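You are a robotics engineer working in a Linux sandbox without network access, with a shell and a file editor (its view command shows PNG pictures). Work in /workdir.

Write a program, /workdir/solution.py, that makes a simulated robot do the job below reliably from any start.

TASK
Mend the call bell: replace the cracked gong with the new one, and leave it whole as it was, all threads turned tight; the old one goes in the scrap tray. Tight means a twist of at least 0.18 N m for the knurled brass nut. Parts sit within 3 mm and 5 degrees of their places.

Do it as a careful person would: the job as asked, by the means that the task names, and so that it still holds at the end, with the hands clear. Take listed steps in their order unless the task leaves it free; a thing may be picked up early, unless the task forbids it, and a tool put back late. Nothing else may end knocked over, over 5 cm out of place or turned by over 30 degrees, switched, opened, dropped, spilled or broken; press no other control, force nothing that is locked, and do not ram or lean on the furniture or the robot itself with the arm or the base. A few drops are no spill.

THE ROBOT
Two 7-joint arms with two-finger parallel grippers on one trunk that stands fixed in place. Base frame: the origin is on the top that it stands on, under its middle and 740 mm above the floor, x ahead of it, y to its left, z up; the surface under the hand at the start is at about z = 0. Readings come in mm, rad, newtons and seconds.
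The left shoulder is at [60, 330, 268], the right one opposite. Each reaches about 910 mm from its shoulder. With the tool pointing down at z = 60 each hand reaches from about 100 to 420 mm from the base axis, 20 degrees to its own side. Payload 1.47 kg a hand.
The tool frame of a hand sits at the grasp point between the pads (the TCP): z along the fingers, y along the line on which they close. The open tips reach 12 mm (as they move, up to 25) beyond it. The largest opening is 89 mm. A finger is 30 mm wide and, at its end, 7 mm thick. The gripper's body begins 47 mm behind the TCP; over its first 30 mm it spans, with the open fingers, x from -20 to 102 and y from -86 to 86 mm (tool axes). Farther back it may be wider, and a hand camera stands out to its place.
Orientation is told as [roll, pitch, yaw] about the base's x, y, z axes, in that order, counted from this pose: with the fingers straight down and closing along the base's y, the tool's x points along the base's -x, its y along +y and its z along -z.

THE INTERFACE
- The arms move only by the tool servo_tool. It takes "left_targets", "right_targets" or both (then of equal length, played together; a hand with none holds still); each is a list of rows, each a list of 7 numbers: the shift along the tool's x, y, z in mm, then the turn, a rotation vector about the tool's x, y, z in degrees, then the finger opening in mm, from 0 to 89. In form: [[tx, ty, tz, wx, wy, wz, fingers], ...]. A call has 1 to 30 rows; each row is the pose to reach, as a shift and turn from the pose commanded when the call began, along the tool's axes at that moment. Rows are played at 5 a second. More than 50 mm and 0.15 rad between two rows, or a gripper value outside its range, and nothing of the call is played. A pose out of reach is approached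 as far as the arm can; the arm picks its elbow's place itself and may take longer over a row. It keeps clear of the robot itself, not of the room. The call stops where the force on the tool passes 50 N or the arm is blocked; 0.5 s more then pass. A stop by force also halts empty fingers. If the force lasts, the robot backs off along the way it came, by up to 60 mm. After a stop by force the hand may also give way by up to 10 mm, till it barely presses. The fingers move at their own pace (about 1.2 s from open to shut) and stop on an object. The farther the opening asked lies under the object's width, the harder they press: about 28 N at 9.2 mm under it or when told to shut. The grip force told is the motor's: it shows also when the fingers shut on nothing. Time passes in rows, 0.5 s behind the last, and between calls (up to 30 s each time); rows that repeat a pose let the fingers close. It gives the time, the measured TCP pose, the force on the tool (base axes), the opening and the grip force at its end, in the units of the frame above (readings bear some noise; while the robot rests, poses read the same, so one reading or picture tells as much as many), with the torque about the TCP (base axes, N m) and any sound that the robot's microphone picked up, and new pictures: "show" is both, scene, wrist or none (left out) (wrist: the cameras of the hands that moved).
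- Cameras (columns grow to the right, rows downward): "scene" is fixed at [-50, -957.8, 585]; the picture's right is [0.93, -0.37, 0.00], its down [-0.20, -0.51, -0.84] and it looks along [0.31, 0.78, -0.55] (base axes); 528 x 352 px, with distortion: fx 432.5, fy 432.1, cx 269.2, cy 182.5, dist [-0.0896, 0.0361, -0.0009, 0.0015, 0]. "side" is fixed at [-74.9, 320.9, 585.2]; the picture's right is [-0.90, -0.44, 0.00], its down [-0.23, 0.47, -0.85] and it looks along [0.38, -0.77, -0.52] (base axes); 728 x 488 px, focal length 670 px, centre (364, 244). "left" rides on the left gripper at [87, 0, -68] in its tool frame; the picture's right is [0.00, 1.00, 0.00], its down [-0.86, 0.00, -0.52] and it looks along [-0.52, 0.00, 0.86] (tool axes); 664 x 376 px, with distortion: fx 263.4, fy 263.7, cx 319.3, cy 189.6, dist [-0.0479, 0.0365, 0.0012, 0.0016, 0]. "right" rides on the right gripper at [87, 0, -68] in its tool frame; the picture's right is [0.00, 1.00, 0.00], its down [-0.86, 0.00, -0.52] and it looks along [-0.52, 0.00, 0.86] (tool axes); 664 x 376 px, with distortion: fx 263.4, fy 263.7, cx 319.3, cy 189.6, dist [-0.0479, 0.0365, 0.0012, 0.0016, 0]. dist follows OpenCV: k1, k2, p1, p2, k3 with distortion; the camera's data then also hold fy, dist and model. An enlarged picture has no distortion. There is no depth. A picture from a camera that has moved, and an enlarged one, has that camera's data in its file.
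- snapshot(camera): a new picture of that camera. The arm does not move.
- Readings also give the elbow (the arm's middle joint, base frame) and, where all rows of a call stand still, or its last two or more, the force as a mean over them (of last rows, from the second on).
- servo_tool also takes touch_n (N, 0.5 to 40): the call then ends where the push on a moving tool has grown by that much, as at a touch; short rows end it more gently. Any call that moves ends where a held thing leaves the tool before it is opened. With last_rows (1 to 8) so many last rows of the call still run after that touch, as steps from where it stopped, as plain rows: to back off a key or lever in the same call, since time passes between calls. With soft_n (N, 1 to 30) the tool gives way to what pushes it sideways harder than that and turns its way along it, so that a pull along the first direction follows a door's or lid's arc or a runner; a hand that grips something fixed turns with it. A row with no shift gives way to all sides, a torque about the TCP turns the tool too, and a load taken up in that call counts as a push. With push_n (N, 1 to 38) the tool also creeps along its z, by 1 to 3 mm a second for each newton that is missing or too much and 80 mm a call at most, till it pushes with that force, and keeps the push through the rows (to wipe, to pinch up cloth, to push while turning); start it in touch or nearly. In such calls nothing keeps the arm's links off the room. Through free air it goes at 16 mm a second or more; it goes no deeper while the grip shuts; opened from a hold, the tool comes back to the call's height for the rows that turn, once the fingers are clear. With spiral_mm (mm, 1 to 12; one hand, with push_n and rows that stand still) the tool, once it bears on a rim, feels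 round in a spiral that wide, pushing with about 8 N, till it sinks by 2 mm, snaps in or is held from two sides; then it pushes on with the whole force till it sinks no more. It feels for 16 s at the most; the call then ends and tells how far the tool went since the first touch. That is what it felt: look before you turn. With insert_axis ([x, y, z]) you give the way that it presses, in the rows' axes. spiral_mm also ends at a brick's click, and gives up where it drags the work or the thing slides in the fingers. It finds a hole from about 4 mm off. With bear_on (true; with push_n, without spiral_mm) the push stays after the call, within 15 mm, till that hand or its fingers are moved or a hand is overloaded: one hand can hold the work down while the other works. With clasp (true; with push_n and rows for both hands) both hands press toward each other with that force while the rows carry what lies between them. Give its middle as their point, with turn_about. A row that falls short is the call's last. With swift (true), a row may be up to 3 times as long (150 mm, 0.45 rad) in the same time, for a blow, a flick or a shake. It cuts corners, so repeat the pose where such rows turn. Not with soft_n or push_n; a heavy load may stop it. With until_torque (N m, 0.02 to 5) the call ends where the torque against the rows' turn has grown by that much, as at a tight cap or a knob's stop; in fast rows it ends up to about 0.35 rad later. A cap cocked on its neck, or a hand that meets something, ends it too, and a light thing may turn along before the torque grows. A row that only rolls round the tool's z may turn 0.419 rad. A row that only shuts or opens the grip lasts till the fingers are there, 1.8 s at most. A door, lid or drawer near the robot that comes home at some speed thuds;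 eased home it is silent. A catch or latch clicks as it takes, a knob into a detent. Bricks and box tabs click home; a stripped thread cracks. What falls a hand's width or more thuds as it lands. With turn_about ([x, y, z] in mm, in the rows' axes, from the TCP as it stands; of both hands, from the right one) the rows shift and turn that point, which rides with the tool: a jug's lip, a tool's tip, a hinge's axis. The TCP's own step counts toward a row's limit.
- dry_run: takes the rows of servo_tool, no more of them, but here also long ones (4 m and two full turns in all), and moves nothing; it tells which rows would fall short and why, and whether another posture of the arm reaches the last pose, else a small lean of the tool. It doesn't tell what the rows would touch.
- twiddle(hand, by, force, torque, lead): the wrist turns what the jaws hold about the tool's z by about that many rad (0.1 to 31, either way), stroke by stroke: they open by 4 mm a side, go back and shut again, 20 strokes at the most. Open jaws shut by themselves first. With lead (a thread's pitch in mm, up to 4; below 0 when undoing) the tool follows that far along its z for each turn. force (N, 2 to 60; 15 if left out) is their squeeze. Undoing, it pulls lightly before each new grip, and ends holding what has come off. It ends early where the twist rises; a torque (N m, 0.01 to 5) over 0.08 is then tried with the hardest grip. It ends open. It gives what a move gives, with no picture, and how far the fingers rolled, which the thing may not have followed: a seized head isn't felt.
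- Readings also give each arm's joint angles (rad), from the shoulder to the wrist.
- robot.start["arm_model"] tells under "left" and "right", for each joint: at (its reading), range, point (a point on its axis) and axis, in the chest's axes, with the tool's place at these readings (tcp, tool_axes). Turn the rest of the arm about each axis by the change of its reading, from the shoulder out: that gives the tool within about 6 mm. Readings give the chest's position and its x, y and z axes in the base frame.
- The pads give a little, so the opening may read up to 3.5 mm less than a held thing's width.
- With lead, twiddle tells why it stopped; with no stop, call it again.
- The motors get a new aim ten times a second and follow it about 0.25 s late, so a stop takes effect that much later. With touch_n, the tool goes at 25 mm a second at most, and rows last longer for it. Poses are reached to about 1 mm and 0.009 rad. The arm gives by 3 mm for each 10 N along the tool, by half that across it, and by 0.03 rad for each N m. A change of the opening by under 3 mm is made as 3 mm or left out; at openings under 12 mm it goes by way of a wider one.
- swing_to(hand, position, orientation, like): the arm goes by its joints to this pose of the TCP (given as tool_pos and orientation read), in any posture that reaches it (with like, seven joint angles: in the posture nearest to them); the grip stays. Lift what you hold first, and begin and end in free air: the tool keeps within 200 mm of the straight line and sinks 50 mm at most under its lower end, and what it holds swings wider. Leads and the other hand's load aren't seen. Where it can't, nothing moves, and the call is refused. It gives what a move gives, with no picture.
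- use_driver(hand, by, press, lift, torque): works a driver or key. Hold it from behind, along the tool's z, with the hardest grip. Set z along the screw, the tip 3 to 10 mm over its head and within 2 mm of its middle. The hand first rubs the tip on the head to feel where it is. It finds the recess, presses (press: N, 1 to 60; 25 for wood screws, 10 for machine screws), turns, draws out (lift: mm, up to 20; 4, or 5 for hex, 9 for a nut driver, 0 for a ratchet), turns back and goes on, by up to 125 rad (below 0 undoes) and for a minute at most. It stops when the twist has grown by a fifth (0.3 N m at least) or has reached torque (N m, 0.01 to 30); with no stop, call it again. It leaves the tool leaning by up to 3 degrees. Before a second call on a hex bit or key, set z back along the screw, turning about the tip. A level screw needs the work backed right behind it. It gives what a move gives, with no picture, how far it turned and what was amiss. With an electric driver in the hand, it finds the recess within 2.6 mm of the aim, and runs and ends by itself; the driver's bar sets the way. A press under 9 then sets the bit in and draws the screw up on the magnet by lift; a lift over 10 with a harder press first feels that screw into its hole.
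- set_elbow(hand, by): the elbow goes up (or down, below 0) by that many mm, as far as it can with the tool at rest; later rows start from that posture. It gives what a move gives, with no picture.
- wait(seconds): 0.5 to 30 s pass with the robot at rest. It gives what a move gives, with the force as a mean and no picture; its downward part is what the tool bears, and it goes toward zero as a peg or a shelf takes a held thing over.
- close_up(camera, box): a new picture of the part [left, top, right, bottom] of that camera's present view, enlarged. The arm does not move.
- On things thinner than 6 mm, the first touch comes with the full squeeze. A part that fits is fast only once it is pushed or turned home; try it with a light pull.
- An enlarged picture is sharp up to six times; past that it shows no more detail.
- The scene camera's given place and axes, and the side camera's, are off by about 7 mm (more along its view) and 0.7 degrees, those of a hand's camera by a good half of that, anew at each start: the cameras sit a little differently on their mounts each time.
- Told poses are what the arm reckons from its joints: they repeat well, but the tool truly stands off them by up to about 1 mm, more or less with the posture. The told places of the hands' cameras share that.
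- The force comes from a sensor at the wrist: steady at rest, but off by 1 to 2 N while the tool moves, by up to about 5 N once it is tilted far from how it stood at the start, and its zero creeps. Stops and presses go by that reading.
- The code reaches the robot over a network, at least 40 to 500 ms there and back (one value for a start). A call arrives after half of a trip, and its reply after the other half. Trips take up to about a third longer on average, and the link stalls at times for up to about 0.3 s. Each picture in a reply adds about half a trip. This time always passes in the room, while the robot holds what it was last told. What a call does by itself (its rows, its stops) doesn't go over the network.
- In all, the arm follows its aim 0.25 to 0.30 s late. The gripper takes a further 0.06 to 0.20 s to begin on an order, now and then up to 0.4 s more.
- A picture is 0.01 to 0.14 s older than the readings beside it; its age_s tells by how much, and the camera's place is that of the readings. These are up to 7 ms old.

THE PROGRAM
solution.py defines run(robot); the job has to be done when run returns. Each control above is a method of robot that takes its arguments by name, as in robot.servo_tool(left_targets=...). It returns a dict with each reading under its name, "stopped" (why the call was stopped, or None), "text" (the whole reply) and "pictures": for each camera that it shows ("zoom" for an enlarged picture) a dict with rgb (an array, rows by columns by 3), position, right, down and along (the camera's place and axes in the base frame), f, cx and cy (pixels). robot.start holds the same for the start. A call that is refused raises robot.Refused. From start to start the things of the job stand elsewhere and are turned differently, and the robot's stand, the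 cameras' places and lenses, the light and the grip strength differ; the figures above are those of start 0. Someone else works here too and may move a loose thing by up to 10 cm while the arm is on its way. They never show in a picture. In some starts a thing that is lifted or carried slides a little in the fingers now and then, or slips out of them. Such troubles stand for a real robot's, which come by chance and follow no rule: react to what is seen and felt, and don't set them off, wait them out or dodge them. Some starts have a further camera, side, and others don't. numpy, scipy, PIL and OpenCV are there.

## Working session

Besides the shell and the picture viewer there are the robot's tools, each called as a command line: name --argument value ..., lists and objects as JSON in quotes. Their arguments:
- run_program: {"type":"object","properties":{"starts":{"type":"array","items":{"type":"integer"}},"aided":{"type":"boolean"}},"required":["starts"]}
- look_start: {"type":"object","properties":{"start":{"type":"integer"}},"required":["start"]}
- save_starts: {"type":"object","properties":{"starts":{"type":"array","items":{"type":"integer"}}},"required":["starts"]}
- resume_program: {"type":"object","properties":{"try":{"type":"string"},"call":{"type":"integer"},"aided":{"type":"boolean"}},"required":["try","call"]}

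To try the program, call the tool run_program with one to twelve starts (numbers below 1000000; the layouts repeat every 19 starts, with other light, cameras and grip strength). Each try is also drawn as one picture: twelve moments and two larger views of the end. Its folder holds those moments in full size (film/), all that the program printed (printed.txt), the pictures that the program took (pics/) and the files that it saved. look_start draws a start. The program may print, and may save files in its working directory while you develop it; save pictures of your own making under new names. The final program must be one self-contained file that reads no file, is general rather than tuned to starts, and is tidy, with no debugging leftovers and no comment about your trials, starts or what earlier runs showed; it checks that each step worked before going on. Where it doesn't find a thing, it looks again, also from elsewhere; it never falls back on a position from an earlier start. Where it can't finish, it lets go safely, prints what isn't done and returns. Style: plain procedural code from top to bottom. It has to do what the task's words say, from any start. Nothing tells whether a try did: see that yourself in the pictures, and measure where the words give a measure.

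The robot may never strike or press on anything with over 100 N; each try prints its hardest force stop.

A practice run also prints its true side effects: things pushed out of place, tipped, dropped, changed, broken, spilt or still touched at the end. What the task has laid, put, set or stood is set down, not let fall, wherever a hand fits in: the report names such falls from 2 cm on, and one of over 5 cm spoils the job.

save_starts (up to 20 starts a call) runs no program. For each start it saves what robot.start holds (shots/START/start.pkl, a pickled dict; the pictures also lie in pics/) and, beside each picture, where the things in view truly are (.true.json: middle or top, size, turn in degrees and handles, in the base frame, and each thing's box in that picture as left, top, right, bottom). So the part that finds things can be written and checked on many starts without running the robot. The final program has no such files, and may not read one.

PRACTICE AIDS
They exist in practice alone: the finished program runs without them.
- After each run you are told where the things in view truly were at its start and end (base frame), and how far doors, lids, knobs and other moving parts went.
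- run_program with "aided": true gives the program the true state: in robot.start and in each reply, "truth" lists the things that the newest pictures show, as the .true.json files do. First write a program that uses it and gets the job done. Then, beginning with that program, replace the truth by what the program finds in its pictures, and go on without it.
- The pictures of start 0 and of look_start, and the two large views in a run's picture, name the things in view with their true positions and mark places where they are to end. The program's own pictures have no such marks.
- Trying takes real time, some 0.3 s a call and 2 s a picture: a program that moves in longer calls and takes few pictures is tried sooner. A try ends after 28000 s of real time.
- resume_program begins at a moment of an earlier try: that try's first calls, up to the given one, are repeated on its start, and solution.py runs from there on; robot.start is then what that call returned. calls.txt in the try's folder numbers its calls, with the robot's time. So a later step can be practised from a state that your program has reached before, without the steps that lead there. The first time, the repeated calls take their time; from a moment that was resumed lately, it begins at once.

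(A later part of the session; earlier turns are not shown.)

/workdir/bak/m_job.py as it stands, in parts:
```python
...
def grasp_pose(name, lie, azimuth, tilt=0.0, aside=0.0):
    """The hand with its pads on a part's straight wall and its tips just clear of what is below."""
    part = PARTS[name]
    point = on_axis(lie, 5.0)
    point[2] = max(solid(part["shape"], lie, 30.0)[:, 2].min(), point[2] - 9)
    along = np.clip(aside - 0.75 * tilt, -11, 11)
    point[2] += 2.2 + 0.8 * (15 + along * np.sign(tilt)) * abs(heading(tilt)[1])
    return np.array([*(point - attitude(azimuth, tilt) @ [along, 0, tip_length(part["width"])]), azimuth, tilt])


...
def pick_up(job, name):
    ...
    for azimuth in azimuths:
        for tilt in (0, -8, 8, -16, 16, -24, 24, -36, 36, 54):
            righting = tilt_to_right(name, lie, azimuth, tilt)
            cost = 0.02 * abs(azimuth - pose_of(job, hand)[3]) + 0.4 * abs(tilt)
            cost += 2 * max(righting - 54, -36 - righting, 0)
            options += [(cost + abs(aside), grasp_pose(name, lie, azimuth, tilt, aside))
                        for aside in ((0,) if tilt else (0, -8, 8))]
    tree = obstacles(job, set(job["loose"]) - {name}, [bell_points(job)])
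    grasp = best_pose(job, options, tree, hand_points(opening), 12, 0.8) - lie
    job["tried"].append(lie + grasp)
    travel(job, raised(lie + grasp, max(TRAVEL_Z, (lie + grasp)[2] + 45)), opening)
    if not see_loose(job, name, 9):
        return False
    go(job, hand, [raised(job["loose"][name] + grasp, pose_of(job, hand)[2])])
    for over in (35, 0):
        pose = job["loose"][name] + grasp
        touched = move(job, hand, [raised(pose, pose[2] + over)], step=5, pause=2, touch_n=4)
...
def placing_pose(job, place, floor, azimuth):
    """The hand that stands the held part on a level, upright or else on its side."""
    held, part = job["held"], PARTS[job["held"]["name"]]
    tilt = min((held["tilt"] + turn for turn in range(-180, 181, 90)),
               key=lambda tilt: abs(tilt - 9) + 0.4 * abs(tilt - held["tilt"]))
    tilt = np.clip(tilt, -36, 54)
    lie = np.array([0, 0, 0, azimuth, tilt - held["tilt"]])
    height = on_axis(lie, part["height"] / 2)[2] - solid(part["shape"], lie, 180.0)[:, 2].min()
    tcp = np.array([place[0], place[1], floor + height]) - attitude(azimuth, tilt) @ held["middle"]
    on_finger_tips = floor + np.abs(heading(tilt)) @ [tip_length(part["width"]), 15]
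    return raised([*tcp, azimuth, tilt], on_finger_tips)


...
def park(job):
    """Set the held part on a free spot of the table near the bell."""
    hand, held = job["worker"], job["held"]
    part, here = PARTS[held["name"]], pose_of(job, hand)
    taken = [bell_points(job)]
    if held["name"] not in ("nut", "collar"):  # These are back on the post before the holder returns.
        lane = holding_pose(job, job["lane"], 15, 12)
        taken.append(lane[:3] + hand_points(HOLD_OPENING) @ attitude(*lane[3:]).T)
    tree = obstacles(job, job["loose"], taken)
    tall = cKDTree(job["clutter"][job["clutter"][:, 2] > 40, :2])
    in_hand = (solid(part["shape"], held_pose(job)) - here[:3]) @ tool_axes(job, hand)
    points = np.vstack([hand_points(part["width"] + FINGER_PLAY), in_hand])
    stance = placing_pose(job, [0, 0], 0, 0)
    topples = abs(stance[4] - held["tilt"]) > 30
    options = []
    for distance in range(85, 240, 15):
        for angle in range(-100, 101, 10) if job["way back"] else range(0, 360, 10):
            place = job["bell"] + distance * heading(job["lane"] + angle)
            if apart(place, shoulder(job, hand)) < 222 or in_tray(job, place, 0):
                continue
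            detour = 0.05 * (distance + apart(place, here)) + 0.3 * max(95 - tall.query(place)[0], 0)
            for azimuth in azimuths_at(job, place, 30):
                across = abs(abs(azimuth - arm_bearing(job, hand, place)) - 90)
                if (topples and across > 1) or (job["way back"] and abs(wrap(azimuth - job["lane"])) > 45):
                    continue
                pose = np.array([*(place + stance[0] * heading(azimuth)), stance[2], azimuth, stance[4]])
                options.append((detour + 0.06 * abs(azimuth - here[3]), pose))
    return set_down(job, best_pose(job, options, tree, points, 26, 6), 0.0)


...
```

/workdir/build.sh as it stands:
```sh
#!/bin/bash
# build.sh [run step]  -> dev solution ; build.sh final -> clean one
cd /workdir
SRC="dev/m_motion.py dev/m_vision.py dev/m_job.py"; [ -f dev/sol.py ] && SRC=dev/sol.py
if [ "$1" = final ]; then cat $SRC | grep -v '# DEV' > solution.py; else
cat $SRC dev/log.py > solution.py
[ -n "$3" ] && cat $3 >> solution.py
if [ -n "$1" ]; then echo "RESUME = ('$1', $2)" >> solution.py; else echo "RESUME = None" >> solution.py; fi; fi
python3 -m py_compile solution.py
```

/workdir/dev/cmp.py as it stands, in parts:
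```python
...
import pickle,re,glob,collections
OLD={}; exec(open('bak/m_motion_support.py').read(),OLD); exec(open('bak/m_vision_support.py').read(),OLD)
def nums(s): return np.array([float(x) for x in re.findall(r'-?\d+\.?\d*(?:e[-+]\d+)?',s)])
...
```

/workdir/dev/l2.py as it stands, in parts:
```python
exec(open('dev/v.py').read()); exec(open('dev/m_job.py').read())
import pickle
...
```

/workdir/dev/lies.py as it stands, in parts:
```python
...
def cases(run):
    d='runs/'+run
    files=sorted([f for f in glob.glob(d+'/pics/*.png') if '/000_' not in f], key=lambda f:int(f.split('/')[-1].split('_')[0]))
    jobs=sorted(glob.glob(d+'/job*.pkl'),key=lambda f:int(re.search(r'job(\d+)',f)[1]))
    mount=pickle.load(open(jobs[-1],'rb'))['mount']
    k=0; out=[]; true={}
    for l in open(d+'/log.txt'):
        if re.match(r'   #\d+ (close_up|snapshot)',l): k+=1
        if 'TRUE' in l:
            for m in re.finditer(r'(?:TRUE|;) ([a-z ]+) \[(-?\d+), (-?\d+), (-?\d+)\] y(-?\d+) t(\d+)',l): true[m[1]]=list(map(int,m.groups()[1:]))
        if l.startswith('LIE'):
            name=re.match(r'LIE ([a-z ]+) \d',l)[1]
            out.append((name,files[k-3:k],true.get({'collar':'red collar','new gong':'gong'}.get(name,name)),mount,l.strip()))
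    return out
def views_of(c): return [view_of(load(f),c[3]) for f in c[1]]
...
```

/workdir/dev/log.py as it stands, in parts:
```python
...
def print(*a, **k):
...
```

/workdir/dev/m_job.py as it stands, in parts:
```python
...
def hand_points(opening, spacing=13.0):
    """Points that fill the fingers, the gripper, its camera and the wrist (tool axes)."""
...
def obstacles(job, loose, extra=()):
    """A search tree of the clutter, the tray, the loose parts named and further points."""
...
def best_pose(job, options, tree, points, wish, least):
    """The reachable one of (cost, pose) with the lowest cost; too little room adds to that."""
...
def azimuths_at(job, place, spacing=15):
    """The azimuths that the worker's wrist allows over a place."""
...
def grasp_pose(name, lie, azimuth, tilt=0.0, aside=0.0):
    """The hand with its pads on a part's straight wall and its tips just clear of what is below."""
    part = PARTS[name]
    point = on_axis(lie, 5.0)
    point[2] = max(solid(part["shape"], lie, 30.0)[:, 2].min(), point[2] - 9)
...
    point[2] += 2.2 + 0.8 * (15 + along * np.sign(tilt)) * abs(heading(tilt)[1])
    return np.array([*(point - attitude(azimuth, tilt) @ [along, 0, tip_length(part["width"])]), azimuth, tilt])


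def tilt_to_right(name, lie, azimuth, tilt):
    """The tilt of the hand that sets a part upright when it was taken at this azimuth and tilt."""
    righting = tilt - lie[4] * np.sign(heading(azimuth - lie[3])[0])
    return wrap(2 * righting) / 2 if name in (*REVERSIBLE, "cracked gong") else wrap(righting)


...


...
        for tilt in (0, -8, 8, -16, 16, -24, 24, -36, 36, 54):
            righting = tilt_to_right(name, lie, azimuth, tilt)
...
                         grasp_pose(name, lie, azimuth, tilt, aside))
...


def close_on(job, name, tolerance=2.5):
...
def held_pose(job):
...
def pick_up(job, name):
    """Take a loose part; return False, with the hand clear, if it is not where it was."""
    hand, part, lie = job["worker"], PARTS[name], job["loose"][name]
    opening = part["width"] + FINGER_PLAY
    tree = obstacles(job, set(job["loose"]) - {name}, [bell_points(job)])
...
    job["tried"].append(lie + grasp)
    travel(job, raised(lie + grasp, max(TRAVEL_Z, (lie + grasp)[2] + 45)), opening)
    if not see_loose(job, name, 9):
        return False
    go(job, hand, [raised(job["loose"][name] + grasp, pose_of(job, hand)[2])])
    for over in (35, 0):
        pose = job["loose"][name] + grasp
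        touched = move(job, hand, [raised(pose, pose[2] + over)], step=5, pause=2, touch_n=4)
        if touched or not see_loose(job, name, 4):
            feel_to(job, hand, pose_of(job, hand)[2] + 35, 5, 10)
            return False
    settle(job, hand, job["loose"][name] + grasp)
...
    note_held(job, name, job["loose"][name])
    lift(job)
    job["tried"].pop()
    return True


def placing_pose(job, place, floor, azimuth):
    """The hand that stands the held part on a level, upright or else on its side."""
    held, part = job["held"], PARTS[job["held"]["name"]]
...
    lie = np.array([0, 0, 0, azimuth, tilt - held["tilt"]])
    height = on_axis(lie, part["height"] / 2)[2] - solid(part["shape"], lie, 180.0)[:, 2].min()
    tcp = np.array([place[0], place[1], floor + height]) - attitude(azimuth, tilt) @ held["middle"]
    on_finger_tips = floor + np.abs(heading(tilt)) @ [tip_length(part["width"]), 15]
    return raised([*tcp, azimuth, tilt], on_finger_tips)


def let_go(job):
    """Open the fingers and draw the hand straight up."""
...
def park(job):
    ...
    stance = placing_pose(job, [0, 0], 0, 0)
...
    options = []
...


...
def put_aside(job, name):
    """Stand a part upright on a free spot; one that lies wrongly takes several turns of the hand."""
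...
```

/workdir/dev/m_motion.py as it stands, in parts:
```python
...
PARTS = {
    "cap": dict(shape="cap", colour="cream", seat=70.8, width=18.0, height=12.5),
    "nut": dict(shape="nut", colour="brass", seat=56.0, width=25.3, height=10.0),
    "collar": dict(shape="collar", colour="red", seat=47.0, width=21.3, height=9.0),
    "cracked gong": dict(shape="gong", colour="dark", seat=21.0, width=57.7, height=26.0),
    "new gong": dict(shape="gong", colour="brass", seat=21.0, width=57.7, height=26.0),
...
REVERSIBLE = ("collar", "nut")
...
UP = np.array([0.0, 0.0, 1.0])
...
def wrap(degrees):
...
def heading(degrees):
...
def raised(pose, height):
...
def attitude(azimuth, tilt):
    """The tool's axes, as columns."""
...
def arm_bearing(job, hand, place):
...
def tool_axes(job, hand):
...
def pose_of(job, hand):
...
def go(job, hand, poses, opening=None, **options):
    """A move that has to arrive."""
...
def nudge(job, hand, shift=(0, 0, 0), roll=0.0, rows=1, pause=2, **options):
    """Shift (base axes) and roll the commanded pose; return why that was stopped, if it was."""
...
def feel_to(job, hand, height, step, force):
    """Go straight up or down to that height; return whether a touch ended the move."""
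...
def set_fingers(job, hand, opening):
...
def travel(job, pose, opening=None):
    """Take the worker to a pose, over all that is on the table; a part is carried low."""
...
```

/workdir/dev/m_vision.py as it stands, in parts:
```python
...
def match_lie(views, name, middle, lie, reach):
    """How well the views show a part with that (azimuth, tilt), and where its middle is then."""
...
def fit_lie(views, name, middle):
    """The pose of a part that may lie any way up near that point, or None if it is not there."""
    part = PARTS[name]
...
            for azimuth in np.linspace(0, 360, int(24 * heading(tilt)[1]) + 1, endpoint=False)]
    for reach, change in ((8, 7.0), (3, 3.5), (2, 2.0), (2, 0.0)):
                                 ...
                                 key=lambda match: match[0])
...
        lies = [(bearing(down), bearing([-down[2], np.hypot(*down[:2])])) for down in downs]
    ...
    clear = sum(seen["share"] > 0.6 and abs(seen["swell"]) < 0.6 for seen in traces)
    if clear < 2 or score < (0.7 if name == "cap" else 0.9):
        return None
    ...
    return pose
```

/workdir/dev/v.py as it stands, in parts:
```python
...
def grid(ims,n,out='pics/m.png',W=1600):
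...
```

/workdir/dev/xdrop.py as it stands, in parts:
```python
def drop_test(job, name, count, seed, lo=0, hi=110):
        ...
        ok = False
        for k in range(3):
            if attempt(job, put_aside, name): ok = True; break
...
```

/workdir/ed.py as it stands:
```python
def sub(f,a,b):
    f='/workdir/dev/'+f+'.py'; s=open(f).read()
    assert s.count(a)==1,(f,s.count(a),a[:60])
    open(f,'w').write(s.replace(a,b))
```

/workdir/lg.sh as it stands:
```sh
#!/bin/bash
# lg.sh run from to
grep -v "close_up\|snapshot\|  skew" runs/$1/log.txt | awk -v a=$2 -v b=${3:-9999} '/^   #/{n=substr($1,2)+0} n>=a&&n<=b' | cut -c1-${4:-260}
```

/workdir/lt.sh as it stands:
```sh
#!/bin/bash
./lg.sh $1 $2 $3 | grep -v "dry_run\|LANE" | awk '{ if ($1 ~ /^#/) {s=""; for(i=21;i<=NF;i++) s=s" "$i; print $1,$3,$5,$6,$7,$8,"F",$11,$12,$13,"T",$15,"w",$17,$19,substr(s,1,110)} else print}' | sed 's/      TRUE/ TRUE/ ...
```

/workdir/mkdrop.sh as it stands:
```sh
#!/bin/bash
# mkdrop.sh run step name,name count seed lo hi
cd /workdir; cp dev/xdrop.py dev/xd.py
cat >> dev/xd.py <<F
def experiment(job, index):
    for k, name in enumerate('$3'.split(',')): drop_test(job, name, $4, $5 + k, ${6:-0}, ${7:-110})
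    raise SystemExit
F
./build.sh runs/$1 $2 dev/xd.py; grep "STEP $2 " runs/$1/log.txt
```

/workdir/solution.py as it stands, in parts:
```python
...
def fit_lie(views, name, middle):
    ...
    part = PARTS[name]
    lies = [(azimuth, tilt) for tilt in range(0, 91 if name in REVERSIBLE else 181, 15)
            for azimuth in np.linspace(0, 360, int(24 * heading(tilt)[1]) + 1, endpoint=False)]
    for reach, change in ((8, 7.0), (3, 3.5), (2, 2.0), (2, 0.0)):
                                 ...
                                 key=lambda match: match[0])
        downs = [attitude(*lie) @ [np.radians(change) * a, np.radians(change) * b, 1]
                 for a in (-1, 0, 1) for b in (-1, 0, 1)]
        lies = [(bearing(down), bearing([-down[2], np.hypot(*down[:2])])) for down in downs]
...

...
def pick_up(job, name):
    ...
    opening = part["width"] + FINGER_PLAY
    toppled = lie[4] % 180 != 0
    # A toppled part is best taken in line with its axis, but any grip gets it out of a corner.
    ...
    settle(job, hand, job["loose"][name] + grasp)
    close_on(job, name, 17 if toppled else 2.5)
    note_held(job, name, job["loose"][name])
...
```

```bash
cd /workdir && python3 - <<'E'
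from ed import sub
import re
s=open('dev/m_job.py').read()
a=s.index('    toppled = lie[4] % 180 != 0'); b=s.index('    tree = obstacles(job, set(job["loose"]) - {name}')
s=s[:a]+s[b:]
s=s.replace('''grasp = best_pose(job, options, tree, hand_points(opening), 12, 0.8) - lie''','''grasp = best_pose(job, grasp_options(job, name), tree, hand_points(opening), 12, 0.8) - lie''')
s=s.replace('''close_on(job, name, 17 if toppled else 2.5)''','''close_on(job, name, 17 if lie[4] % 180 else 2.5)''')
open('dev/m_job.py','w').write(s)
sub('m_job','''    return wrap(2 * righting) / 2 if name in (*REVERSIBLE, "cracked gong") else wrap(righting)
''','''    return wrap(2 * righting) / 2 if name in (*REVERSIBLE, "cracked gong") else wrap(righting)


def setting_tilt(righting):
    """The tilt at which the hand lets a part go so that it tips upright, or else on its side."""
    tilts = [righting + turn for turn in (0, -90, 90, -180, 180)]
    return next(np.clip(tilt, -36, 54) for tilt in tilts if -67 < tilt < 85)


def grasp_options(job, name):
    """Ways to take a loose part, as (cost, pose); a toppled one is best taken along its axis."""
    lie, here, options = job["loose"][name], pose_of(job, job["worker"]), []
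    for azimuth in lie[3] + 15 * np.round((azimuths_at(job, lie) - lie[3]) / 15):
        askew = abs(heading(azimuth - lie[3])[1] * heading(lie[4])[1])
        for tilt in (0, -8, 8, -16, 16, -24, 24, -36, 36, 54):
            righting = tilt_to_right(name, lie, azimuth, tilt)
            setting = setting_tilt(righting)
            cost = 0.02 * abs(azimuth - here[3]) + 0.4 * abs(tilt) + 120 * min(askew, 0.5)
            cost += 30 * abs(round((righting - setting) / 90))
            options += [(cost + 0.4 * abs(aside) + 0.01 * aside * (setting - tilt),
                         grasp_pose(name, lie, azimuth, tilt, aside))
                        for aside in ((0, -14, 14) if abs(tilt) < 10 else (0,))]
    return options
''')
sub('m_job','''    tilt = min((held["tilt"] + turn for turn in range(-180, 181, 90)),
               key=lambda tilt: abs(tilt - 9) + 0.4 * abs(tilt - held["tilt"]))
    tilt = np.clip(tilt, -36, 54)
''','''    tilt = setting_tilt(held["tilt"])
''')
sub('m_job','''topples = abs(stance[4] - held["tilt"]) > 30''','''topples = abs(stance[4] - held["tilt"]) > 45''')
sub('m_job','''    along = np.clip(aside - 0.75 * tilt, -11, 11)''','''    along = np.clip(aside - 0.75 * tilt, -10, 10)''')
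sub('m_vision','''        downs = [attitude(*lie) @ [np.radians(change) * a, np.radians(change) * b, 1]
                 for a in (-1, 0, 1) for b in (-1, 0, 1)]''','''        downs = [attitude(*lie) @ [np.radians(change) * a, np.radians(change) * b, way]
                 for a in (-1, 0, 1) for b in (-1, 0, 1) for way in ways]''')
sub('m_vision','''    lies = [(azimuth, tilt) for tilt in range(0, 91 if name in REVERSIBLE else 181, 15)
''','''    ways = (1,) if name in REVERSIBLE else (1, -1)
    lies = [(azimuth, tilt) for tilt in range(0, 90 * len(ways) + 1, 15)
''')
E
cat > dev/a.py <<'E'
from dev.lies import *
for c in cases('042_start85'):
    V=views_of(c); p=aim(V)
    if c[0]!='cap' : continue
    if np.linalg.norm(p-c[2][:3])>60: continue
    print(c[0],'aim',p.round(),'TRUE',c[2]); pose=fit_lie(V,c[0],p)
E
python3 -m dev.a; grep "^LIE cap" runs/042_start85/log.txt | awk '{print $3}' | tr '\n' ' '
```

```text
cap aim [ 273. -139.   57.] TRUE [281, -139, 9, -157, 89]
LIE cap 0.33 [ 278.1 -145.7   39.9  -48.7   86.5] [[0.0, 0.0], [0.0, 0.0], [0.0, 0.0]]
0.82 0.81 0.92 1.12 0.94 0.93 0.62 0.72 0.48 0.48 0.48 0.45 0.51 0.45 0.54 0.05 0.35 0.46 0.36 0.45 0.41 0.23 0.62 0.67 0.46 0.48 0.47 0.52 0.44 0.46 0.52 0.42 0.29 0.46 0.41 0.28 0.36 0.6 0.66 0.48 0.5 0.45 0.45 0.51 0.46 0.06 0.44 0.54 0.46 0.3 0.44 0.36 0.36 
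```

```bash
cd /workdir && ls runs/042_start85/pics/*.png | wc -l; grep -c "close_up\|snapshot" runs/042_start85/log.txt; ls runs/042_start85/pics/*.png | xargs -n1 basename | sort -n | tr '\n' ' ' | sed 's/.png//g; s/_zoom/z/g; s/_right/r/g' | cut -c1-2500
```

```text
371
370
211z 215z 218z 220z 228r 230r 232r 234r 236z 238z 241z 244z 247z 249z 259z 262z 265z 267z 274r 277r 279r 281r 283z 285z 287z 291z 294z 296z 305z 308z 311z 314z 322r 324r 326r 328r 330z 333z 335z 339z 342z 344z 355z 358z 361z 363z 370r 372r 375r 377r 379z 381z 383z 386z 389z 391z 401z 404z 407z 409z 417r 419r 422r 424r 426z 428z 430z 433z 436z 439r 441r 444r 446z 448z 450z 453z 456z 458z 469r 471r 473r 475z 477z 479z 482z 485z 487z 497z 500z 503z 505z 512r 514r 516r 518r 520z 522z 524z 528z 531z 533z 542z 545z 548z 550z 558r 561r 563r 565r 567z 569z 571z 572_scene 573r 575_scene 576r 578_scene 579r 583z 586z 588z 595r 597r 599r 601r 603z 605z 607z 611z 614z 616z 629z 631r 633r 635r 637z 639z 641z 646z 649z 651z 661r 663r 665r 667z 669z 671z 676z 679z 681z 691z 693r 695r 697r 699z 701z 703z 707z 710z 712z 727r 729r 731r 733z 735z 737z 740z 743z 745z 755z 758z 761z 763z 771r 773r 775r 777r 779z 781z 783z 786z 790z 792z 801z 804z 807z 809z 817r 819r 821r 823r 825z 827z 829z 831z 834z 836z 838z 840z 842z 844z 846z 848z 850z 852z 854z 856r 858r 860r 863z 865z 867z 869z 871z 873z 875z 877z 879z 881r 883r 885r 887z 889z 891z 894z 896z 898z 900z 902z 904z 906z 908z 910z 912r 914r 916r 918z 920z 922z 925z 927z 929z 931z 933z 935z 937z 939z 941z 942_scene 943r 946r 948r 950r 952z 954z 956z 958z 960z 962z 964z 966z 968z 970z 972z 974z 976z 978z 981z 983r 985r 987r 989z 991z 993z 995z 997z 999z 1001z 1003z 1005z 1007r 1009r 1011r 1013z 1015z 1017z 1020z 1022z 1024z 1026z 1028z 1030z 1032r 1034r 1036r 1038z 1040z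 1042z 1044z 1046z 1048z 1050z 1052z 1054z 1056z 1059z 1061z 1062_scene 1063r 1066r 1068r 1070r 1072z 1074z 1076z 1078z 1080z 1082z 1084z 1086z 1088z 1090z 1092z 1094z 1096z 1098z 1100z 1102r 1105r 1107r 1109z 1111z 1113z 1115z 1117z 1119z 1121z 1123z 1125z 1127r 1129r 1131r 1133z 1135z 1137z 1139z 1141z 1143z 1145z 1147z 1150z 1152z 1154z 1156z 1158r 1160r 1162r 1164z 1166z 1168z 1170z 1172z 1174z 1176z 1178z 1180z 1182z 1184z 1186z 1187_scene 1188r 
```

```bash
cd /workdir && sed -i "s|^    k=0; out=\[\]; true={}|    k=0; out=[]; true={}; files=files[-len(re.findall(r'#\\\\d+ (close_up\|snapshot)',open(d+'/log.txt').read())):]|" dev/lies.py && grep -n "k=0" dev/lies.py && python3 -m dev.a
```

```text
8:    k=0; out=[]; true={}; files=files[-len(re.findall(r'#\d+ (close_up|snapshot)',open(d+'/log.txt').read())):]
cap aim [ 279. -138.    7.] TRUE [281, -139, 9, -157, 89]
LIE cap 0.98 [ 278.5 -132.7    9.   108.    88. ] [[1.0, -0.07], [0.9, -0.03], [1.0, 0.02]]
cap aim [ 160. -102.    6.] TRUE [161, -102, 9, 118, 90]
LIE cap 0.93 [ 155.3 -105.2    9.2 -151.2   90. ] [[1.0, -0.02], [1.0, -0.04], [1.0, 0.05]]
cap aim [ 146. -104.    6.] TRUE [148, -105, 9, 69, 90]
LIE cap 0.92 [ 141.8 -102.7    9.6  158.4   90. ] [[0.99, -0.05], [1.0, -0.05], [1.0, -0.06]]
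cap aim [ 137. -132.    7.] TRUE [137, -132, 7, 3, 180]
LIE cap 1.12 [ 137.1 -131.8   13.5    0.   180. ] [[0.94, 0.01], [0.93, -0.01], [0.99, -0.02]]
cap aim [272. -90.   7.] TRUE [273, -90, 7, -152, 0]
LIE cap 0.94 [272.9 -89.8   1.2   0.    0. ] [[1.0, -0.04], [0.97, -0.06], [1.0, -0.07]]
cap aim [ 132. -174.    7.] TRUE [133, -174, 7, -159, 0]
LIE cap 0.93 [ 132.6 -174.2    0.3    0.     0. ] [[1.0, -0.01], [1.0, -0.02], [0.96, -0.04]]
```

```bash
cd /workdir && sed -i 's/score < (0.7 if name == "cap" else 0.9)/score < (0.76 if name == "cap" else 0.9)/' dev/m_vision.py && sed -i 's/for k in range(3):/for k in range(2):/' dev/xdrop.py && ./mkdrop.sh 035_start85 7 "cracked gong,new gong" 5 20 0 90
```

```text
STEP 7 fit_loose new gong after call 156
```

resume_program --try "035_start85" --call 156 --aided true

```text
start 85: the program ran to its end; ended at 1844 s after 492 calls; force stops 0; side effects: none; picture: runs/043_start85/film.png
truly, at the start (base frame, mm): gong middle [191.0, -35.0, 13.0], turned 101.0 degrees; red collar middle [270.0, -230.0, 51.0], turned -90.0 degrees; knurled brass nut middle [270.0, -230.0, 61.0], turned -90.0 degrees; cream plunger cap middle [270.0, -230.0, 77.0], turned -90.0 degrees; cracked gong middle [270.0, -230.0, 34.0], turned -90.0 degrees; scrap top [277.0, -385.0, 4.0], turned -101.0 degrees; call bell leaflet middle [498.0, -293.0, 133.0], turned -88.0 degrees; scrap tray middle [277.0, -385.0, 15.0], turned -101.0 degrees; brown cover frame middle [300.0, 145.0, 5.0], turned -3.0 degrees; black bell base middle [270.0, -230.0, 40.0], turned -90.0 degrees
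truly, at the end (base frame, mm): gong middle [238.0, -40.0, 13.0], turned -42.0 degrees; red collar middle [311.0, -142.0, 5.0], turned -84.0 degrees; knurled brass nut middle [188.0, -148.0, 5.0], turned -83.0 degrees; cream plunger cap middle [344.0, -280.0, 7.0], turned -84.0 degrees; cracked gong middle [265.0, -244.0, 56.0], turned -17.0 degrees; scrap top [276.0, -391.0, 4.0], turned -102.0 degrees; scrap tray middle [276.0, -391.0, 15.0], turned -102.0 degrees; brown cover frame middle [300.0, 145.0, 5.0], turned -3.0 degrees; red lens middle [310.0, 275.0, 6.0], turned -90.0 degrees; green fuse carrier middle [390.0, 300.0, 11.0], turned -91.0 degrees; call bell leaflet middle [498.0, -293.0, 133.0], turned -88.0 degrees; black bell base middle [267.0, -232.0, 40.0], turned -87.0 degrees
Trouble: the cracked gong is not in sight.
Trouble: the cracked gong is not in sight.
drop 0 cracked gong d 25 z 117 lay [-2.0, -13.0, 56.0] tilt 72 -> FAIL calls 170-412 tilt now 72
Trouble: the new gong is not in sight.
Trouble: the new gong is not in sight.
drop 0 new gong d 70 z 101 lay [44.0, -67.0, 13.0] tilt 180 -> FAIL calls 426-648 tilt now 180
```

```bash
cd /workdir && ./lt.sh 043_start85 156 200 220 | head -50; echo ...; ./lt.sh 043_start85 420 450 220; cat > dev/a.py <<'E'
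from dev.lies import *
C=cases('043_start85'); ims=[]
for nm in ('cracked gong','new gong'):
    c=[c for c in C if c[0]==nm and np.linalg.norm(aim(views_of(c))-c[2][:3])<30][0]
    ims+=[img(v) for v in views_of(c)]; print(c)
grid(ims,3)
E
python3 -m dev.a
```

```text
#157 l 235.5 173.4 340.9 -42.1 F 0.3 -0.2 0.4 T 0.02 w 72.2 0 
#157 r 275.7 -385.4 279.2 -124.6 F 0.4 -0.5 0.3 T -0.01 w 88.9 0 
STEP 7 fit_loose new gong after call 157
CHOSE 1.1 [ 276.4 -385.9   28.3 -150.     0. ] 15.9
#159 r 276.5 -386.8 130.2 -149.7 F 0.4 -0.2 0.4 T -0.01 w 74.1 0 
SEEN cracked gong [ 276.13 -386.26    4.      0.      0.  ] 0.97 -0.11
#161 r 276.6 -387.1 130.2 -150.2 F 0.3 -0.1 0.2 T -0.01 w 74.1 0 
#162 r 275.8 -385.4 63.8 -150.2 F 0.3 -0.4 0.5 T 0.0 w 74.1 0 
SEEN cracked gong [ 276.02 -386.3     4.      0.      0.  ] 0.93 -0.33
#164 r 276.3 -386.7 27.8 -149.7 F 0.1 -0.2 0.4 T -0.01 w 74.1 0 
SEEN cracked gong [ 275.97 -386.44    4.      0.      0.  ] 0.79 -0.48
#166 r 276.4 -386.7 27.9 -149.7 F 0.5 -0.3 0.3 T -0.01 w 56.9 27 
HELD {'name': 'cracked gong', 'middle': array([ 0.2356325 ,  0.        , 10.89765326]), 'square': np.True_, 'tilt': 0.0}
#167 r 276.0 -386.3 36.3 -149.7 F 0.3 -0.2 -0.6 T -0.02 w 56.9 27 
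 TRUE cracked gong [277, -386, 25] y-49 t0
#168 r 258.8 -254.9 116.9 -124.6 F 0.4 -0.4 -0.4 T -0.01 w 56.9 27 
 TRUE cracked gong [259, -254, 106] y-24 t0
#169 r 258.8 -255.0 116.9 -124.6 F 0.4 -0.5 0.0 T -0.02 w 69.0 0 
 TRUE cracked gong [265, -244, 56] y-17 t72
#170 l 235.5 173.4 340.9 -42.1 F 0.4 -0.1 0.5 T 0.02 w 72.2 0 
#170 r 258.9 -255.0 116.9 -124.6 F 0.4 -0.5 0.2 T -0.01 w 69.0 0 
#171 r 258.9 -254.7 130.4 -124.6 F 0.2 -0.3 0.0 T -0.01 w 69.0 0 
DROP 0 cracked gong 25 117 ([265.0, -244.0, 56.0], -17.0, 72)
#173 r 261.8 -255.5 279.4 -89.5 F 0.2 -0.4 -0.1 T -0.01 w 88.9 0 
#175 r 261.0 -253.6 320.0 20.8 F 0.2 -0.3 0.2 T 0.01 w 88.9 0 
#177 r 261.5 -253.7 280.4 130.8 F 0.2 -0.4 -0.1 T -0.01 w 88.9 0 
PATCHES [(np.float64(1.49), [262.0, -240.0, 77.0]), (np.float64(0.97), [405.0, 75.0, 7.0]), (np.float64(0.97), [283.0, -256.0, 7.0]), (np.float64(0.95), [243.0, -216.0, 7.0]), (np.float64(0.93), [186.0, 90.0, 7.0])]
#179 r 267.0 -231.0 189.9 135.7 F 0.3 -0.4 0.0 T -0.01 w 88.9 0 
#181 r 267.1 -231.6 229.6 25.3 F 0.2 -0.3 -0.1 T 0.0 w 88.9 0 
#183 r 267.2 -231.1 190.3 -84.5 F 0.3 -0.1 0.0 T -0.02 w 88.9 0 
LIE cracked gong 0.53 [ 261.5 -245.8   60.7 -112.5  124.4] [[0.26, 0.2], [0.22, 0.48], [0.38, -0.12]]
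#185 r 261.6 -239.7 189.8 -86.0 F 0.5 -0.1 -0.3 T -0.01 w 88.9 0 
#187 r 262.0 -240.1 229.8 23.8 F 0.4 -0.1 0.0 T -0.01 w 88.9 0 
#189 r 261.3 -240.4 190.1 134.0 F 0.4 -0.4 -0.1 T -0.01 w 88.9 0 
LIE cracked gong 0.63 [ 269.1 -228.4   55.3   70.    93.5] [[0.24, -0.35], [0.69, 0.44], [0.42, 0.14]]
#191 r 274.0 -78.9 190.2 159.7 F 0.4 -0.2 0.1 T -0.01 w 88.9 0 
#193 r 273.0 -78.9 230.0 49.5 F 0.4 0.0 0.2 T 0.0 w 88.9 0 
#195 r 274.3 -78.7 190.3 -60.3 F 0.6 -0.1 0.0 T -0.02 w 88.9 0 
LIE cracked gong 0.46 [402.9  75.5 -10.2 -94.3  53.3] [[0.21, 0.02], [0.22, 0.05], [0.35, 0.03]]
#197 r 282.5 -256.2 189.7 -91.6 F 0.5 0.1 -0.1 T -0.01 w 88.9 0 
#199 r 282.8 -256.2 230.3 18.3 F 0.4 -0.1 0.1 T 0.0 w 88.9 0 
...
#421 r 191.3 -34.9 24.6 -74.9 F 0.1 0.0 0.0 T -0.02 w 74.1 0 
#422 r 191.4 -34.9 24.7 -74.9 F 0.0 0.0 -0.1 T -0.02 w 58.1 27 
 TRUE gong [191, -34, 13] y101 t0
HELD {'name': 'new gong', 'middle': array([ 0.11674996,  0.        , 11.69945387]), 'square': np.True_, 'tilt': 0.0}
#423 r 190.8 -34.9 32.5 -74.9 F 0.2 0.0 -0.7 T -0.02 w 58.1 27 
 TRUE gong [191, -35, 21] y101 t0
#424 r 304.8 -290.2 100.3 -74.9 F 0.2 -0.2 -0.7 T -0.01 w 58.1 26 
 TRUE gong [305, -290, 89] y101 t0
#425 r 304.9 -290.2 100.4 -74.9 F 0.3 -0.3 -0.1 T -0.02 w 69.8 0 
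 TRUE gong [311, -298, 13] y-119 t179; cap [344, -280, 7] y-84 t0; scrap tray [276, -391, 15] y-102 t0
#426 l 235.5 173.4 340.9 -42.1 F 0.6 -0.2 -0.4 T 0.0 w 72.2 0 
#426 r 304.9 -290.2 100.3 -74.9 F 0.3 -0.1 -0.1 T -0.01 w 69.8 0 
 TRUE gong [311, -298, 13] y-119 t180
#427 r 304.7 -290.7 129.3 -74.9 F 0.3 -0.3 -0.2 T -0.02 w 69.8 0 
DROP 0 new gong 70 101 ([311.0, -298.0, 13.0], -119.0, 180)
#429 r 304.5 -291.1 280.6 -100.8 F 0.1 -0.1 -0.3 T -0.02 w 88.9 0 
#431 r 304.9 -290.1 319.6 9.5 F 0.3 -0.3 0.0 T 0.0 w 88.9 0 
#433 r 305.0 -290.4 280.3 119.2 F 0.2 -0.3 0.1 T -0.02 w 88.9 0 
PATCHES [(np.float64(2.46), [308.0, -294.0, 17.0]), (np.float64(1.74), [314.0, -299.0, 7.0]), (np.float64(0.82), [458.0, -266.0, 7.0]), (np.float64(0.52), [455.0, -446.0, 7.0]), (np.float64(0.51), [192.0, -158.0, 7.0])]
#435 r 308.3 -294.0 189.9 117.9 F 0.3 -0.2 -0.2 T -0.01 w 88.9 0 
#437 r 308.1 -294.9 229.7 8.2 F 0.3 -0.1 -0.1 T -0.01 w 88.9 0 
#439 r 308.5 -294.0 190.5 -101.7 F 0.1 -0.1 -0.1 T -0.02 w 88.9 0 
LIE new gong 1.11 [ 310.  -298.    27.8    0.   180. ] [[0.62, -0.78], [1.0, 0.09], [0.9, 0.07]]
CHOSE 35.2 [ 310.8 -295.2   37.9 -105.    -8. ] 11.2
#442 r 310.7 -295.2 130.0 -105.3 F 0.1 -0.4 -0.2 T -0.02 w 74.1 0 
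SEEN new gong [ 310.03 -298.28   26.      0.    180.  ] 0.58 -0.74
#444 r 310.8 -295.2 130.1 -104.7 F 0.1 -0.2 -0.2 T -0.01 w 74.1 0 
#445 r 310.8 -295.1 73.2 -104.8 F 0.1 -0.5 -0.3 T -0.01 w 74.1 0 
SEEN new gong [ 310.17 -297.97   26.      0.    180.  ] 0.57 -0.56
#447 r 311.0 -295.2 37.3 -105.1 F 0.0 -0.2 -0.1 T -0.02 w 74.1 0 
SEEN new gong [ 309.88 -297.12   26.      0.    180.  ] 0.56 -0.59
#449 r 310.6 -294.2 38.4 -105.1 F 0.2 -0.4 -0.3 T -0.01 w 74.1 0 
#450 r 310.6 -294.3 38.4 -105.1 F 0.0 -0.5 0.1 T -0.01 w 56.2 27 
 TRUE gong [310, -298, 13] y-119 t180
HELD {'name': 'new gong', 'middle': array([ 6.25697519,  0.        , 24.78920113]), 'square': np.False_, 'tilt': np.float64(172.37962743607187)}
('cracked gong', ['runs/043_start85/pics/214_zoom.png', 'runs/043_start85/pics/216_zoom.png', 'runs/043_start85/pics/218_zoom.png'], [265, -244, 56, -17, 72], array([-0.81,  0.91,  6.79,  0.55,  0.14,  0.04]), 'LIE cracked gong 0.53 [ 261.5 -245.8   60.7 -112.5  124.4] [[0.26, 0.2], [0.22, 0.48], [0.38, -0.12]]')
('new gong', ['runs/043_start85/pics/486_zoom.png', 'runs/043_start85/pics/488_zoom.png', 'runs/043_start85/pics/490_zoom.png'], [311, -298, 13, -119, 180], array([-0.81,  0.91,  6.79,  0.55,  0.14,  0.04]), 'LIE new gong 1.11 [ 310.  -298.    27.8    0.   180. ] [[0.62, -0.78], [1.0, 0.09], [0.9, 0.07]]')
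```

View /workdir/pics/m.png

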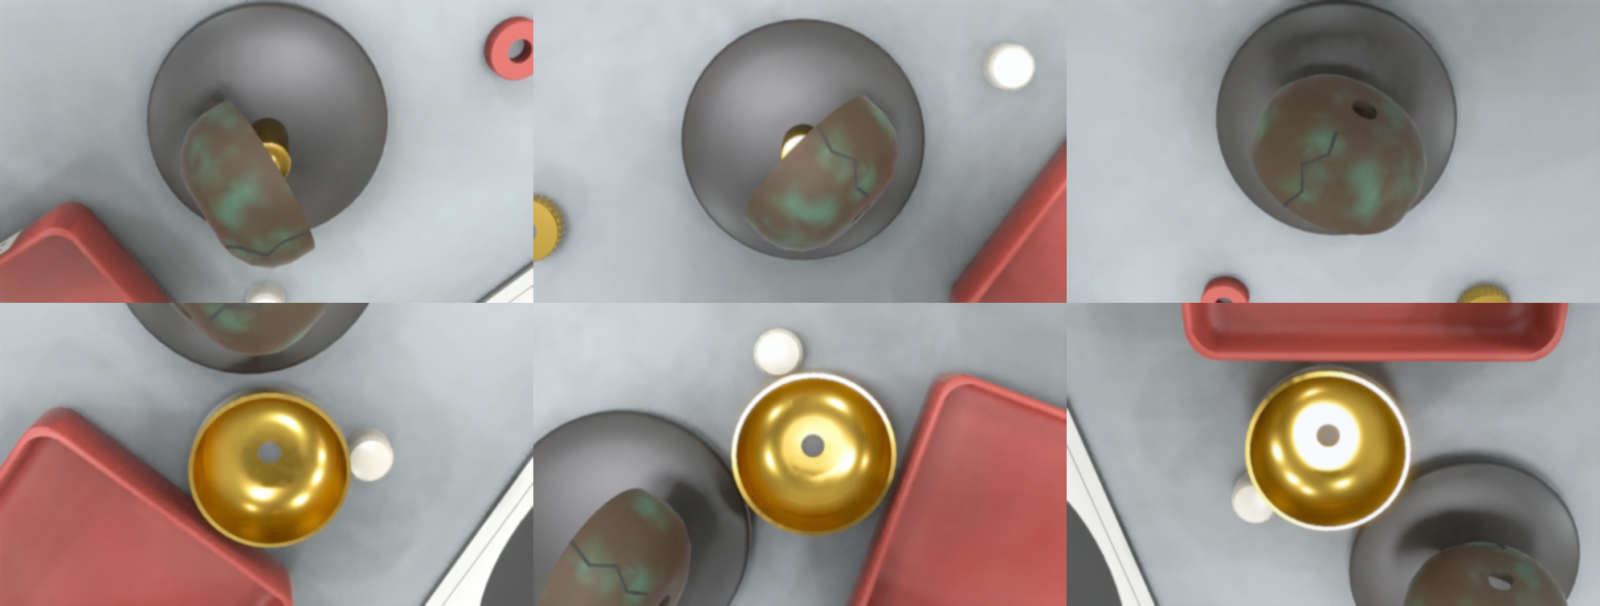

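```bash
cd /workdir && ./lt.sh 043_start85 451 520 200 | grep -v "^#[0-9]* r [-0-9. ]*F.*w 88" | head -60; cat > dev/a.py <<'E'
from dev.lies import *
C=cases('043_start85'); ims=[]
for c in C[:2]:
    V=views_of(c); p=aim(V)
    lies=[(a,t) for t in range(0,181,15) for a in np.linspace(0,360,int(24*heading(t)[1])+1,endpoint=False)]
    R=sorted((match_lie(V,c[0],p,l,22) for l in lies),key=lambda m:-m[0])
    print(p)
    for r in R[:5]: print(round(r[0],3),r[1].round(1),np.round(r[2]))
    fit_lie(V,c[0],R[0][1])
E
python3 -m dev.a
```

```text
#451 r 310.6 -294.3 46.3 -105.1 F 0.0 -0.4 -1.0 T -0.02 w 56.2 28 
 TRUE gong [310, -298, 21] y-119 t180
#456 l 260.3 206.7 339.5 -31.7 F 0.3 0.0 -0.8 T 0.0 w 72.2 0 
CHOSE 44.2 [198.3 -20.7  34.7 -28.1  54. ] 11.7
#458 r 198.4 -21.1 72.8 -28.1 F 0.5 0.2 -1.1 T -0.06 w 56.2 28 
 TRUE gong [220, -32, 64] y-56 t118
#459 r 198.6 -20.7 44.8 -28.1 F 0.4 0.1 -1.0 T -0.07 w 56.2 27 
 TRUE gong [220, -32, 36] y-56 t118
#460 r 198.8 -20.3 33.3 -28.1 F 0.5 0.2 -0.3 T -0.06 w 56.2 27  stopped in row 10 (right hand): touch
 TRUE gong [220, -31, 24] y-56 t118
#461 r 198.8 -20.3 33.3 -28.1 F 0.7 0.0 -0.7 T -0.07 w 69.4 0 
 TRUE gong [238, -40, 13] y-42 t180
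#462 r 198.5 -21.0 129.6 -28.1 F 0.7 0.0 -0.9 T -0.07 w 69.4 0 
PATCHES [(np.float64(2.8), [237.0, -42.0, 7.0]), (np.float64(1.23), [197.0, -129.0, 27.0]), (np.float64(0.8), [183.0, -157.0, 7.0]), (np.float64(0.8), [187.0, -157.0, 7.0]), (np.float64(0.8), [190.0, 
LIE new gong 1.11 [237.1 -40.4  26.8   0.  180. ] [[0.67, -0.74], [0.0, 0.0], [0.71, -0.84]]
LIE new gong 0.53 [ 262.4 -246.6   61.3 -108.3  124.5] [[0.29, 0.06], [0.18, -0.66], [0.25, -0.03]]
LIE new gong 0.31 [ 200.6 -132.7   17.6   -1.9   85.1] [[0.0, 0.0], [0.18, -0.02], [0.0, 0.0]]
PATCHES [(np.float64(1.1), [230.0, -29.0, 7.0]), (np.float64(0.66), [443.0, -259.0, 7.0]), (np.float64(0.64), [446.0, -436.0, 7.0]), (np.float64(0.5), [265.0, -129.0, 87.0]), (np.float64(0.5), [269.0,
LIE new gong 0.92 [238.2 -43.9  19.6 -66.4 113. ] [[0.33, -0.36], [0.36, -0.25], [0.64, -0.51]]
LIE new gong 0.41 [ 458.6 -258.1   11.5    6.5   96. ] [[0.38, -0.05], [0.25, 0.1], [0.0, 0.0]]
LIE new gong 0.49 [ 457.3 -435.3    4.8   -6.5   98. ] [[0.33, 0.76], [0.18, 0.57], [0.0, 0.0]]
LIE new gong 0.28 [ 250.3 -131.3   97.1 -162.3   96.9] [[0.0, 0.0], [0.0, 0.0], [0.0, 0.0]]
[ 266.78 -231.09   32.98]
0.584 [ 264.8 -244.1   55.8] [75. 75.]
0.556 [ 267.8 -234.4   53.3] [254. 135.]
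0.556 [ 267.6 -235.    42.4] [69. 60.]
0.548 [ 264.8 -233.    58. ] [255.  75.]
0.532 [ 262.8 -231.6   55.6] [270.  75.]
LIE cracked gong 0.83 [ 268.3 -231.7   51.7   71.3   73.5] [[0.62, 0.12], [0.75, 0.16], [0.78, 0.05]]
[ 261.34 -240.11   76.46]
0.601 [ 262.9 -244.    52.1] [75. 75.]
0.593 [ 264.3 -240.4   50. ] [72. 90.]
0.544 [ 264.9 -242.6   41. ] [58. 90.]
0.538 [ 259.9 -240.2   43.8] [86. 90.]
0.532 [ 262.6 -240.8   49.8] [60. 75.]
LIE cracked gong 0.82 [ 268.3 -231.6   51.1   71.4   73. ] [[0.75, 0.03], [0.75, -0.0], [0.76, 0.02]]
```

```bash
cd /workdir && python3 - <<'E'
from ed import sub
sub('m_vision','''    for reach, change in ((8, 7.0), (3, 3.5), (2, 2.0), (2, 0.0)):''','''    for reach, change in ((0.42 * part["width"], 7.0), (0.14 * part["width"], 3.5), (2, 2.0), (2, 0.0)):''')
sub('m_vision','''abs(seen["swell"]) < 0.6 for seen in traces)''','''abs(seen["swell"]) < 0.4 + part["width"] / 100 for seen in traces)''')
sub('m_vision','''(0.76 if name == "cap" else 0.9)''','''(0.9 if name in REVERSIBLE else 0.76)''')
sub('m_job','''    lie = job["last seen"][name] = held_pose(job)
''','''    lie = job["last seen"][name] = held_pose(job)
    if name == "new gong" and abs(lie[4]) > 45:
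        # It would fall back on its dome, so it is rolled over its rim like a wheel.
        run_out = np.radians(lie[4] - 40 * np.sign(lie[4])) * PARTS[name]["width"] / 2
        nudge(job, hand, [*(run_out * heading(lie[3])), 0], rows=25, push_n=10,
              insert_axis=(-UP @ tool_axes(job, hand)).tolist())
''')
E
./mkdrop.sh 035_start85 7 "cracked gong,new gong" 3 20 0 90
```

```text
STEP 7 fit_loose new gong after call 156
```

resume_program --try "035_start85" --call 156 --aided true

```text
start 85: the program ran to its end; ended at 1370 s after 375 calls; force stops 0; side effects: none; picture: runs/044_start85/film.png
truly, at the start (base frame, mm): gong middle [191.0, -35.0, 13.0], turned 101.0 degrees; red collar middle [270.0, -230.0, 51.0], turned -90.0 degrees; knurled brass nut middle [270.0, -230.0, 61.0], turned -90.0 degrees; cream plunger cap middle [270.0, -230.0, 77.0], turned -90.0 degrees; cracked gong middle [270.0, -230.0, 34.0], turned -90.0 degrees; scrap top [277.0, -385.0, 4.0], turned -101.0 degrees; call bell leaflet middle [498.0, -293.0, 133.0], turned -88.0 degrees; scrap tray middle [277.0, -385.0, 15.0], turned -101.0 degrees; brown cover frame middle [300.0, 145.0, 5.0], turned -3.0 degrees; black bell base middle [270.0, -230.0, 40.0], turned -90.0 degrees
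truly, at the end (base frame, mm): gong middle [162.0, -72.0, 13.0], turned -59.0 degrees; red collar middle [330.0, -149.0, 5.0], turned -93.0 degrees; knurled brass nut middle [188.0, -148.0, 5.0], turned -83.0 degrees; cream plunger cap middle [329.0, -288.0, 7.0], turned -71.0 degrees; cracked gong middle [103.0, -109.0, 13.0], turned -117.0 degrees; scrap top [276.0, -389.0, 4.0], turned -102.0 degrees; black bell base middle [267.0, -232.0, 40.0], turned -87.0 degrees; brown cover frame middle [300.0, 145.0, 5.0], turned -3.0 degrees; brown fan knob middle [195.0, 275.0, 7.0], turned -92.0 degrees; red lens middle [310.0, 275.0, 6.0], turned -90.0 degrees; scrap tray middle [276.0, -389.0, 15.0], turned -102.0 degrees; green fuse carrier middle [390.0, 300.0, 11.0], turned -91.0 degrees; call bell leaflet middle [498.0, -293.0, 133.0], turned -88.0 degrees
drop 0 cracked gong d 25 z 117 lay [-2.0, -6.0, 59.0] tilt 59 -> OK calls 171-203 tilt now 0
drop 1 cracked gong d 11 z 117 lay [-0.0, -13.0, 56.0] tilt 73 -> OK calls 216-276 tilt now 0
drop 2 cracked gong d 37 z 117 lay [-11.0, 106.0, 13.0] tilt 0 -> OK calls 289-323 tilt now 0
Trouble: the new gong slipped out of the fingers.
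drop 0 new gong d 70 z 101 lay [63.0, -59.0, 13.0] tilt 0 -> OK calls 361-442 tilt now 0
drop 1 new gong d 64 z 107 lay [-60.0, 102.0, 18.0] tilt 11 -> OK calls 455-486 tilt now 0
drop 2 new gong d 57 z 114 lay [33.0, 129.0, 13.0] tilt 0 -> OK calls 500-531 tilt now 0
```

```bash
cd /workdir && ./lt.sh 044_start85 361 412 190 | grep -v "^#[0-9]* r [-0-9. ]*F.*w 88" | head -60; cat > dev/x3.py <<'E'
def experiment(job, index):
    hand = job['worker']; name = 'new gong'
    if index != 7: raise SystemExit
    put_aside(job, name)
    lie = job['loose'][name]
    az = arm_bearing(job, hand, lie) + 90
    g = grasp_pose(name, lie, az, -24)
    travel(job, raised(g, 70), 75); go(job, hand, [g], step=5, touch_n=4); close_on(job, name)
    feel_to(job, hand, 80, 5, 8)
    go(job, hand, [np.array([*g[:2], 80, az, 54]), np.array([*g[:2], 55, az, 54])], step=10)
    set_fingers(job, hand, 75); let_go(job); job['last seen'][name] = job['loose'].pop(name)
    print('DROP')
    return False
E
./build.sh runs/035_start85 7 dev/x3.py
```

```text
#361 l 248.0 189.6 339.9 -36.9 F 0.2 0.0 -0.3 T 0.01 w 72.2 0 
#361 r 303.9 -289.8 100.1 -45.2 F 0.4 -0.1 -0.1 T -0.01 w 69.8 0 
#362 r 304.1 -290.4 130.0 -45.2 F 0.4 -0.3 -0.1 T -0.01 w 69.8 0 
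DROP 0 new gong 70 101 ([330.0, -290.0, 13.0], 168.0, 0)
PATCHES [(np.float64(2.45), [330.0, -291.0, 17.0]), (np.float64(2.4), [332.0, -287.0, 7.0]), (np.float64(0.81), [461.0, -266.0, 7.0]), (np.float64(0.52), [454.0, -446.0, 7.0]), (np.float64(0
LIE new gong 1.09 [ 329.8 -289.6   -1.     0.     0. ] [[0.9, -0.27], [0.94, -0.31], [0.78, -0.04]]
CHOSE 13.3 [ 329.8 -293.1   27.3  -90.    16. ] 7.8
#377 r 329.5 -293.3 130.1 -90.3 F 0.8 -0.3 0.0 T -0.05 w 74.1 0 
SEEN new gong [ 329.96 -289.55    0.      0.      0.  ] 0.68 -0.06
#379 r 330.1 -292.7 130.2 -90.3 F 0.5 -0.2 0.0 T -0.03 w 74.1 0 
#380 r 330.5 -292.6 62.3 -89.8 F 0.4 -0.2 -0.1 T -0.03 w 74.1 0 
SEEN new gong [ 329.74 -289.85    0.      0.      0.  ] 0.79 -0.4
#382 r 329.9 -293.7 27.3 -89.8 F 0.5 -0.3 0.0 T -0.03 w 74.1 0 
SEEN new gong [ 329.46 -289.83   -0.      0.      0.  ] 0.61 -0.36
#384 r 330.0 -293.6 27.4 -89.8 F 0.5 -0.5 0.8 T -0.02 w 56.6 27 
 TRUE gong [330, -290, 13] y167 t0
HELD {'name': 'new gong', 'middle': array([-7.62069907,  0.        , 12.78600628]), 'square': np.False_, 'tilt': np.float64(16.100236170933698)}
#385 r 329.7 -293.7 35.5 -89.8 F 0.5 -0.3 -0.8 T -0.03 w 56.6 26 
 TRUE gong [330, -290, 21] y167 t0
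CHOSE 31.3 [ 336.1 -285.4   27.4  -80.1   16.1] 6.7
#387 r 335.5 -287.0 129.7 -81.5 F 0.4 -0.5 -0.7 T -0.02 w 32.8 1  stopped in row 5 (right hand): the held thing left the tool
 TRUE gong [320, -294, 13] y163 t0
Trouble: the new gong slipped out of the fingers.
#390 r 335.6 -286.8 129.5 -81.5 F 0.4 -0.3 -0.3 T -0.03 w 45.6 0 
#391 r 335.6 -286.9 130.5 -81.5 F 0.4 -0.3 -0.3 T -0.03 w 45.6 0 
PATCHES [(np.float64(2.47), [319.0, -291.0, 17.0]), (np.float64(2.15), [320.0, -292.0, 7.0]), (np.float64(0.78), [453.0, -267.0, 7.0]), (np.float64(0.5), [450.0, -447.0, 7.0]), (np.float64(0
LIE new gong 1.08 [ 319.7 -293.3   -0.5    0.     0. ] [[0.92, -0.39], [0.92, -0.37], [0.82, -0.05]]
CHOSE 15.2 [ 319.7 -296.2   25.9  -90.     8. ] 5.3
#405 r 319.7 -295.8 129.6 -90.2 F 0.4 0.0 0.0 T -0.02 w 73.7 0 
SEEN new gong [ 319.57 -293.67    0.      0.      0.  ] 0.83 -0.16
#407 r 319.6 -297.1 129.9 -90.2 F 0.3 0.0 0.0 T -0.02 w 73.7 0 
#408 r 319.1 -296.2 60.5 -90.0 F 0.3 0.0 0.1 T -0.02 w 73.7 0 
SEEN new gong [ 319.55 -293.7     0.      0.      0.  ] 0.67 -0.25
#410 r 319.8 -296.5 26.3 -90.0 F 0.4 -0.2 0.1 T -0.02 w 73.7 0 
SEEN new gong [ 319.58 -293.83    0.      0.      0.  ] 0.47 -0.29
#412 r 320.3 -296.4 61.7 -90.0 F 0.4 -0.3 -0.1 T -0.02 w 73.7 0 
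```

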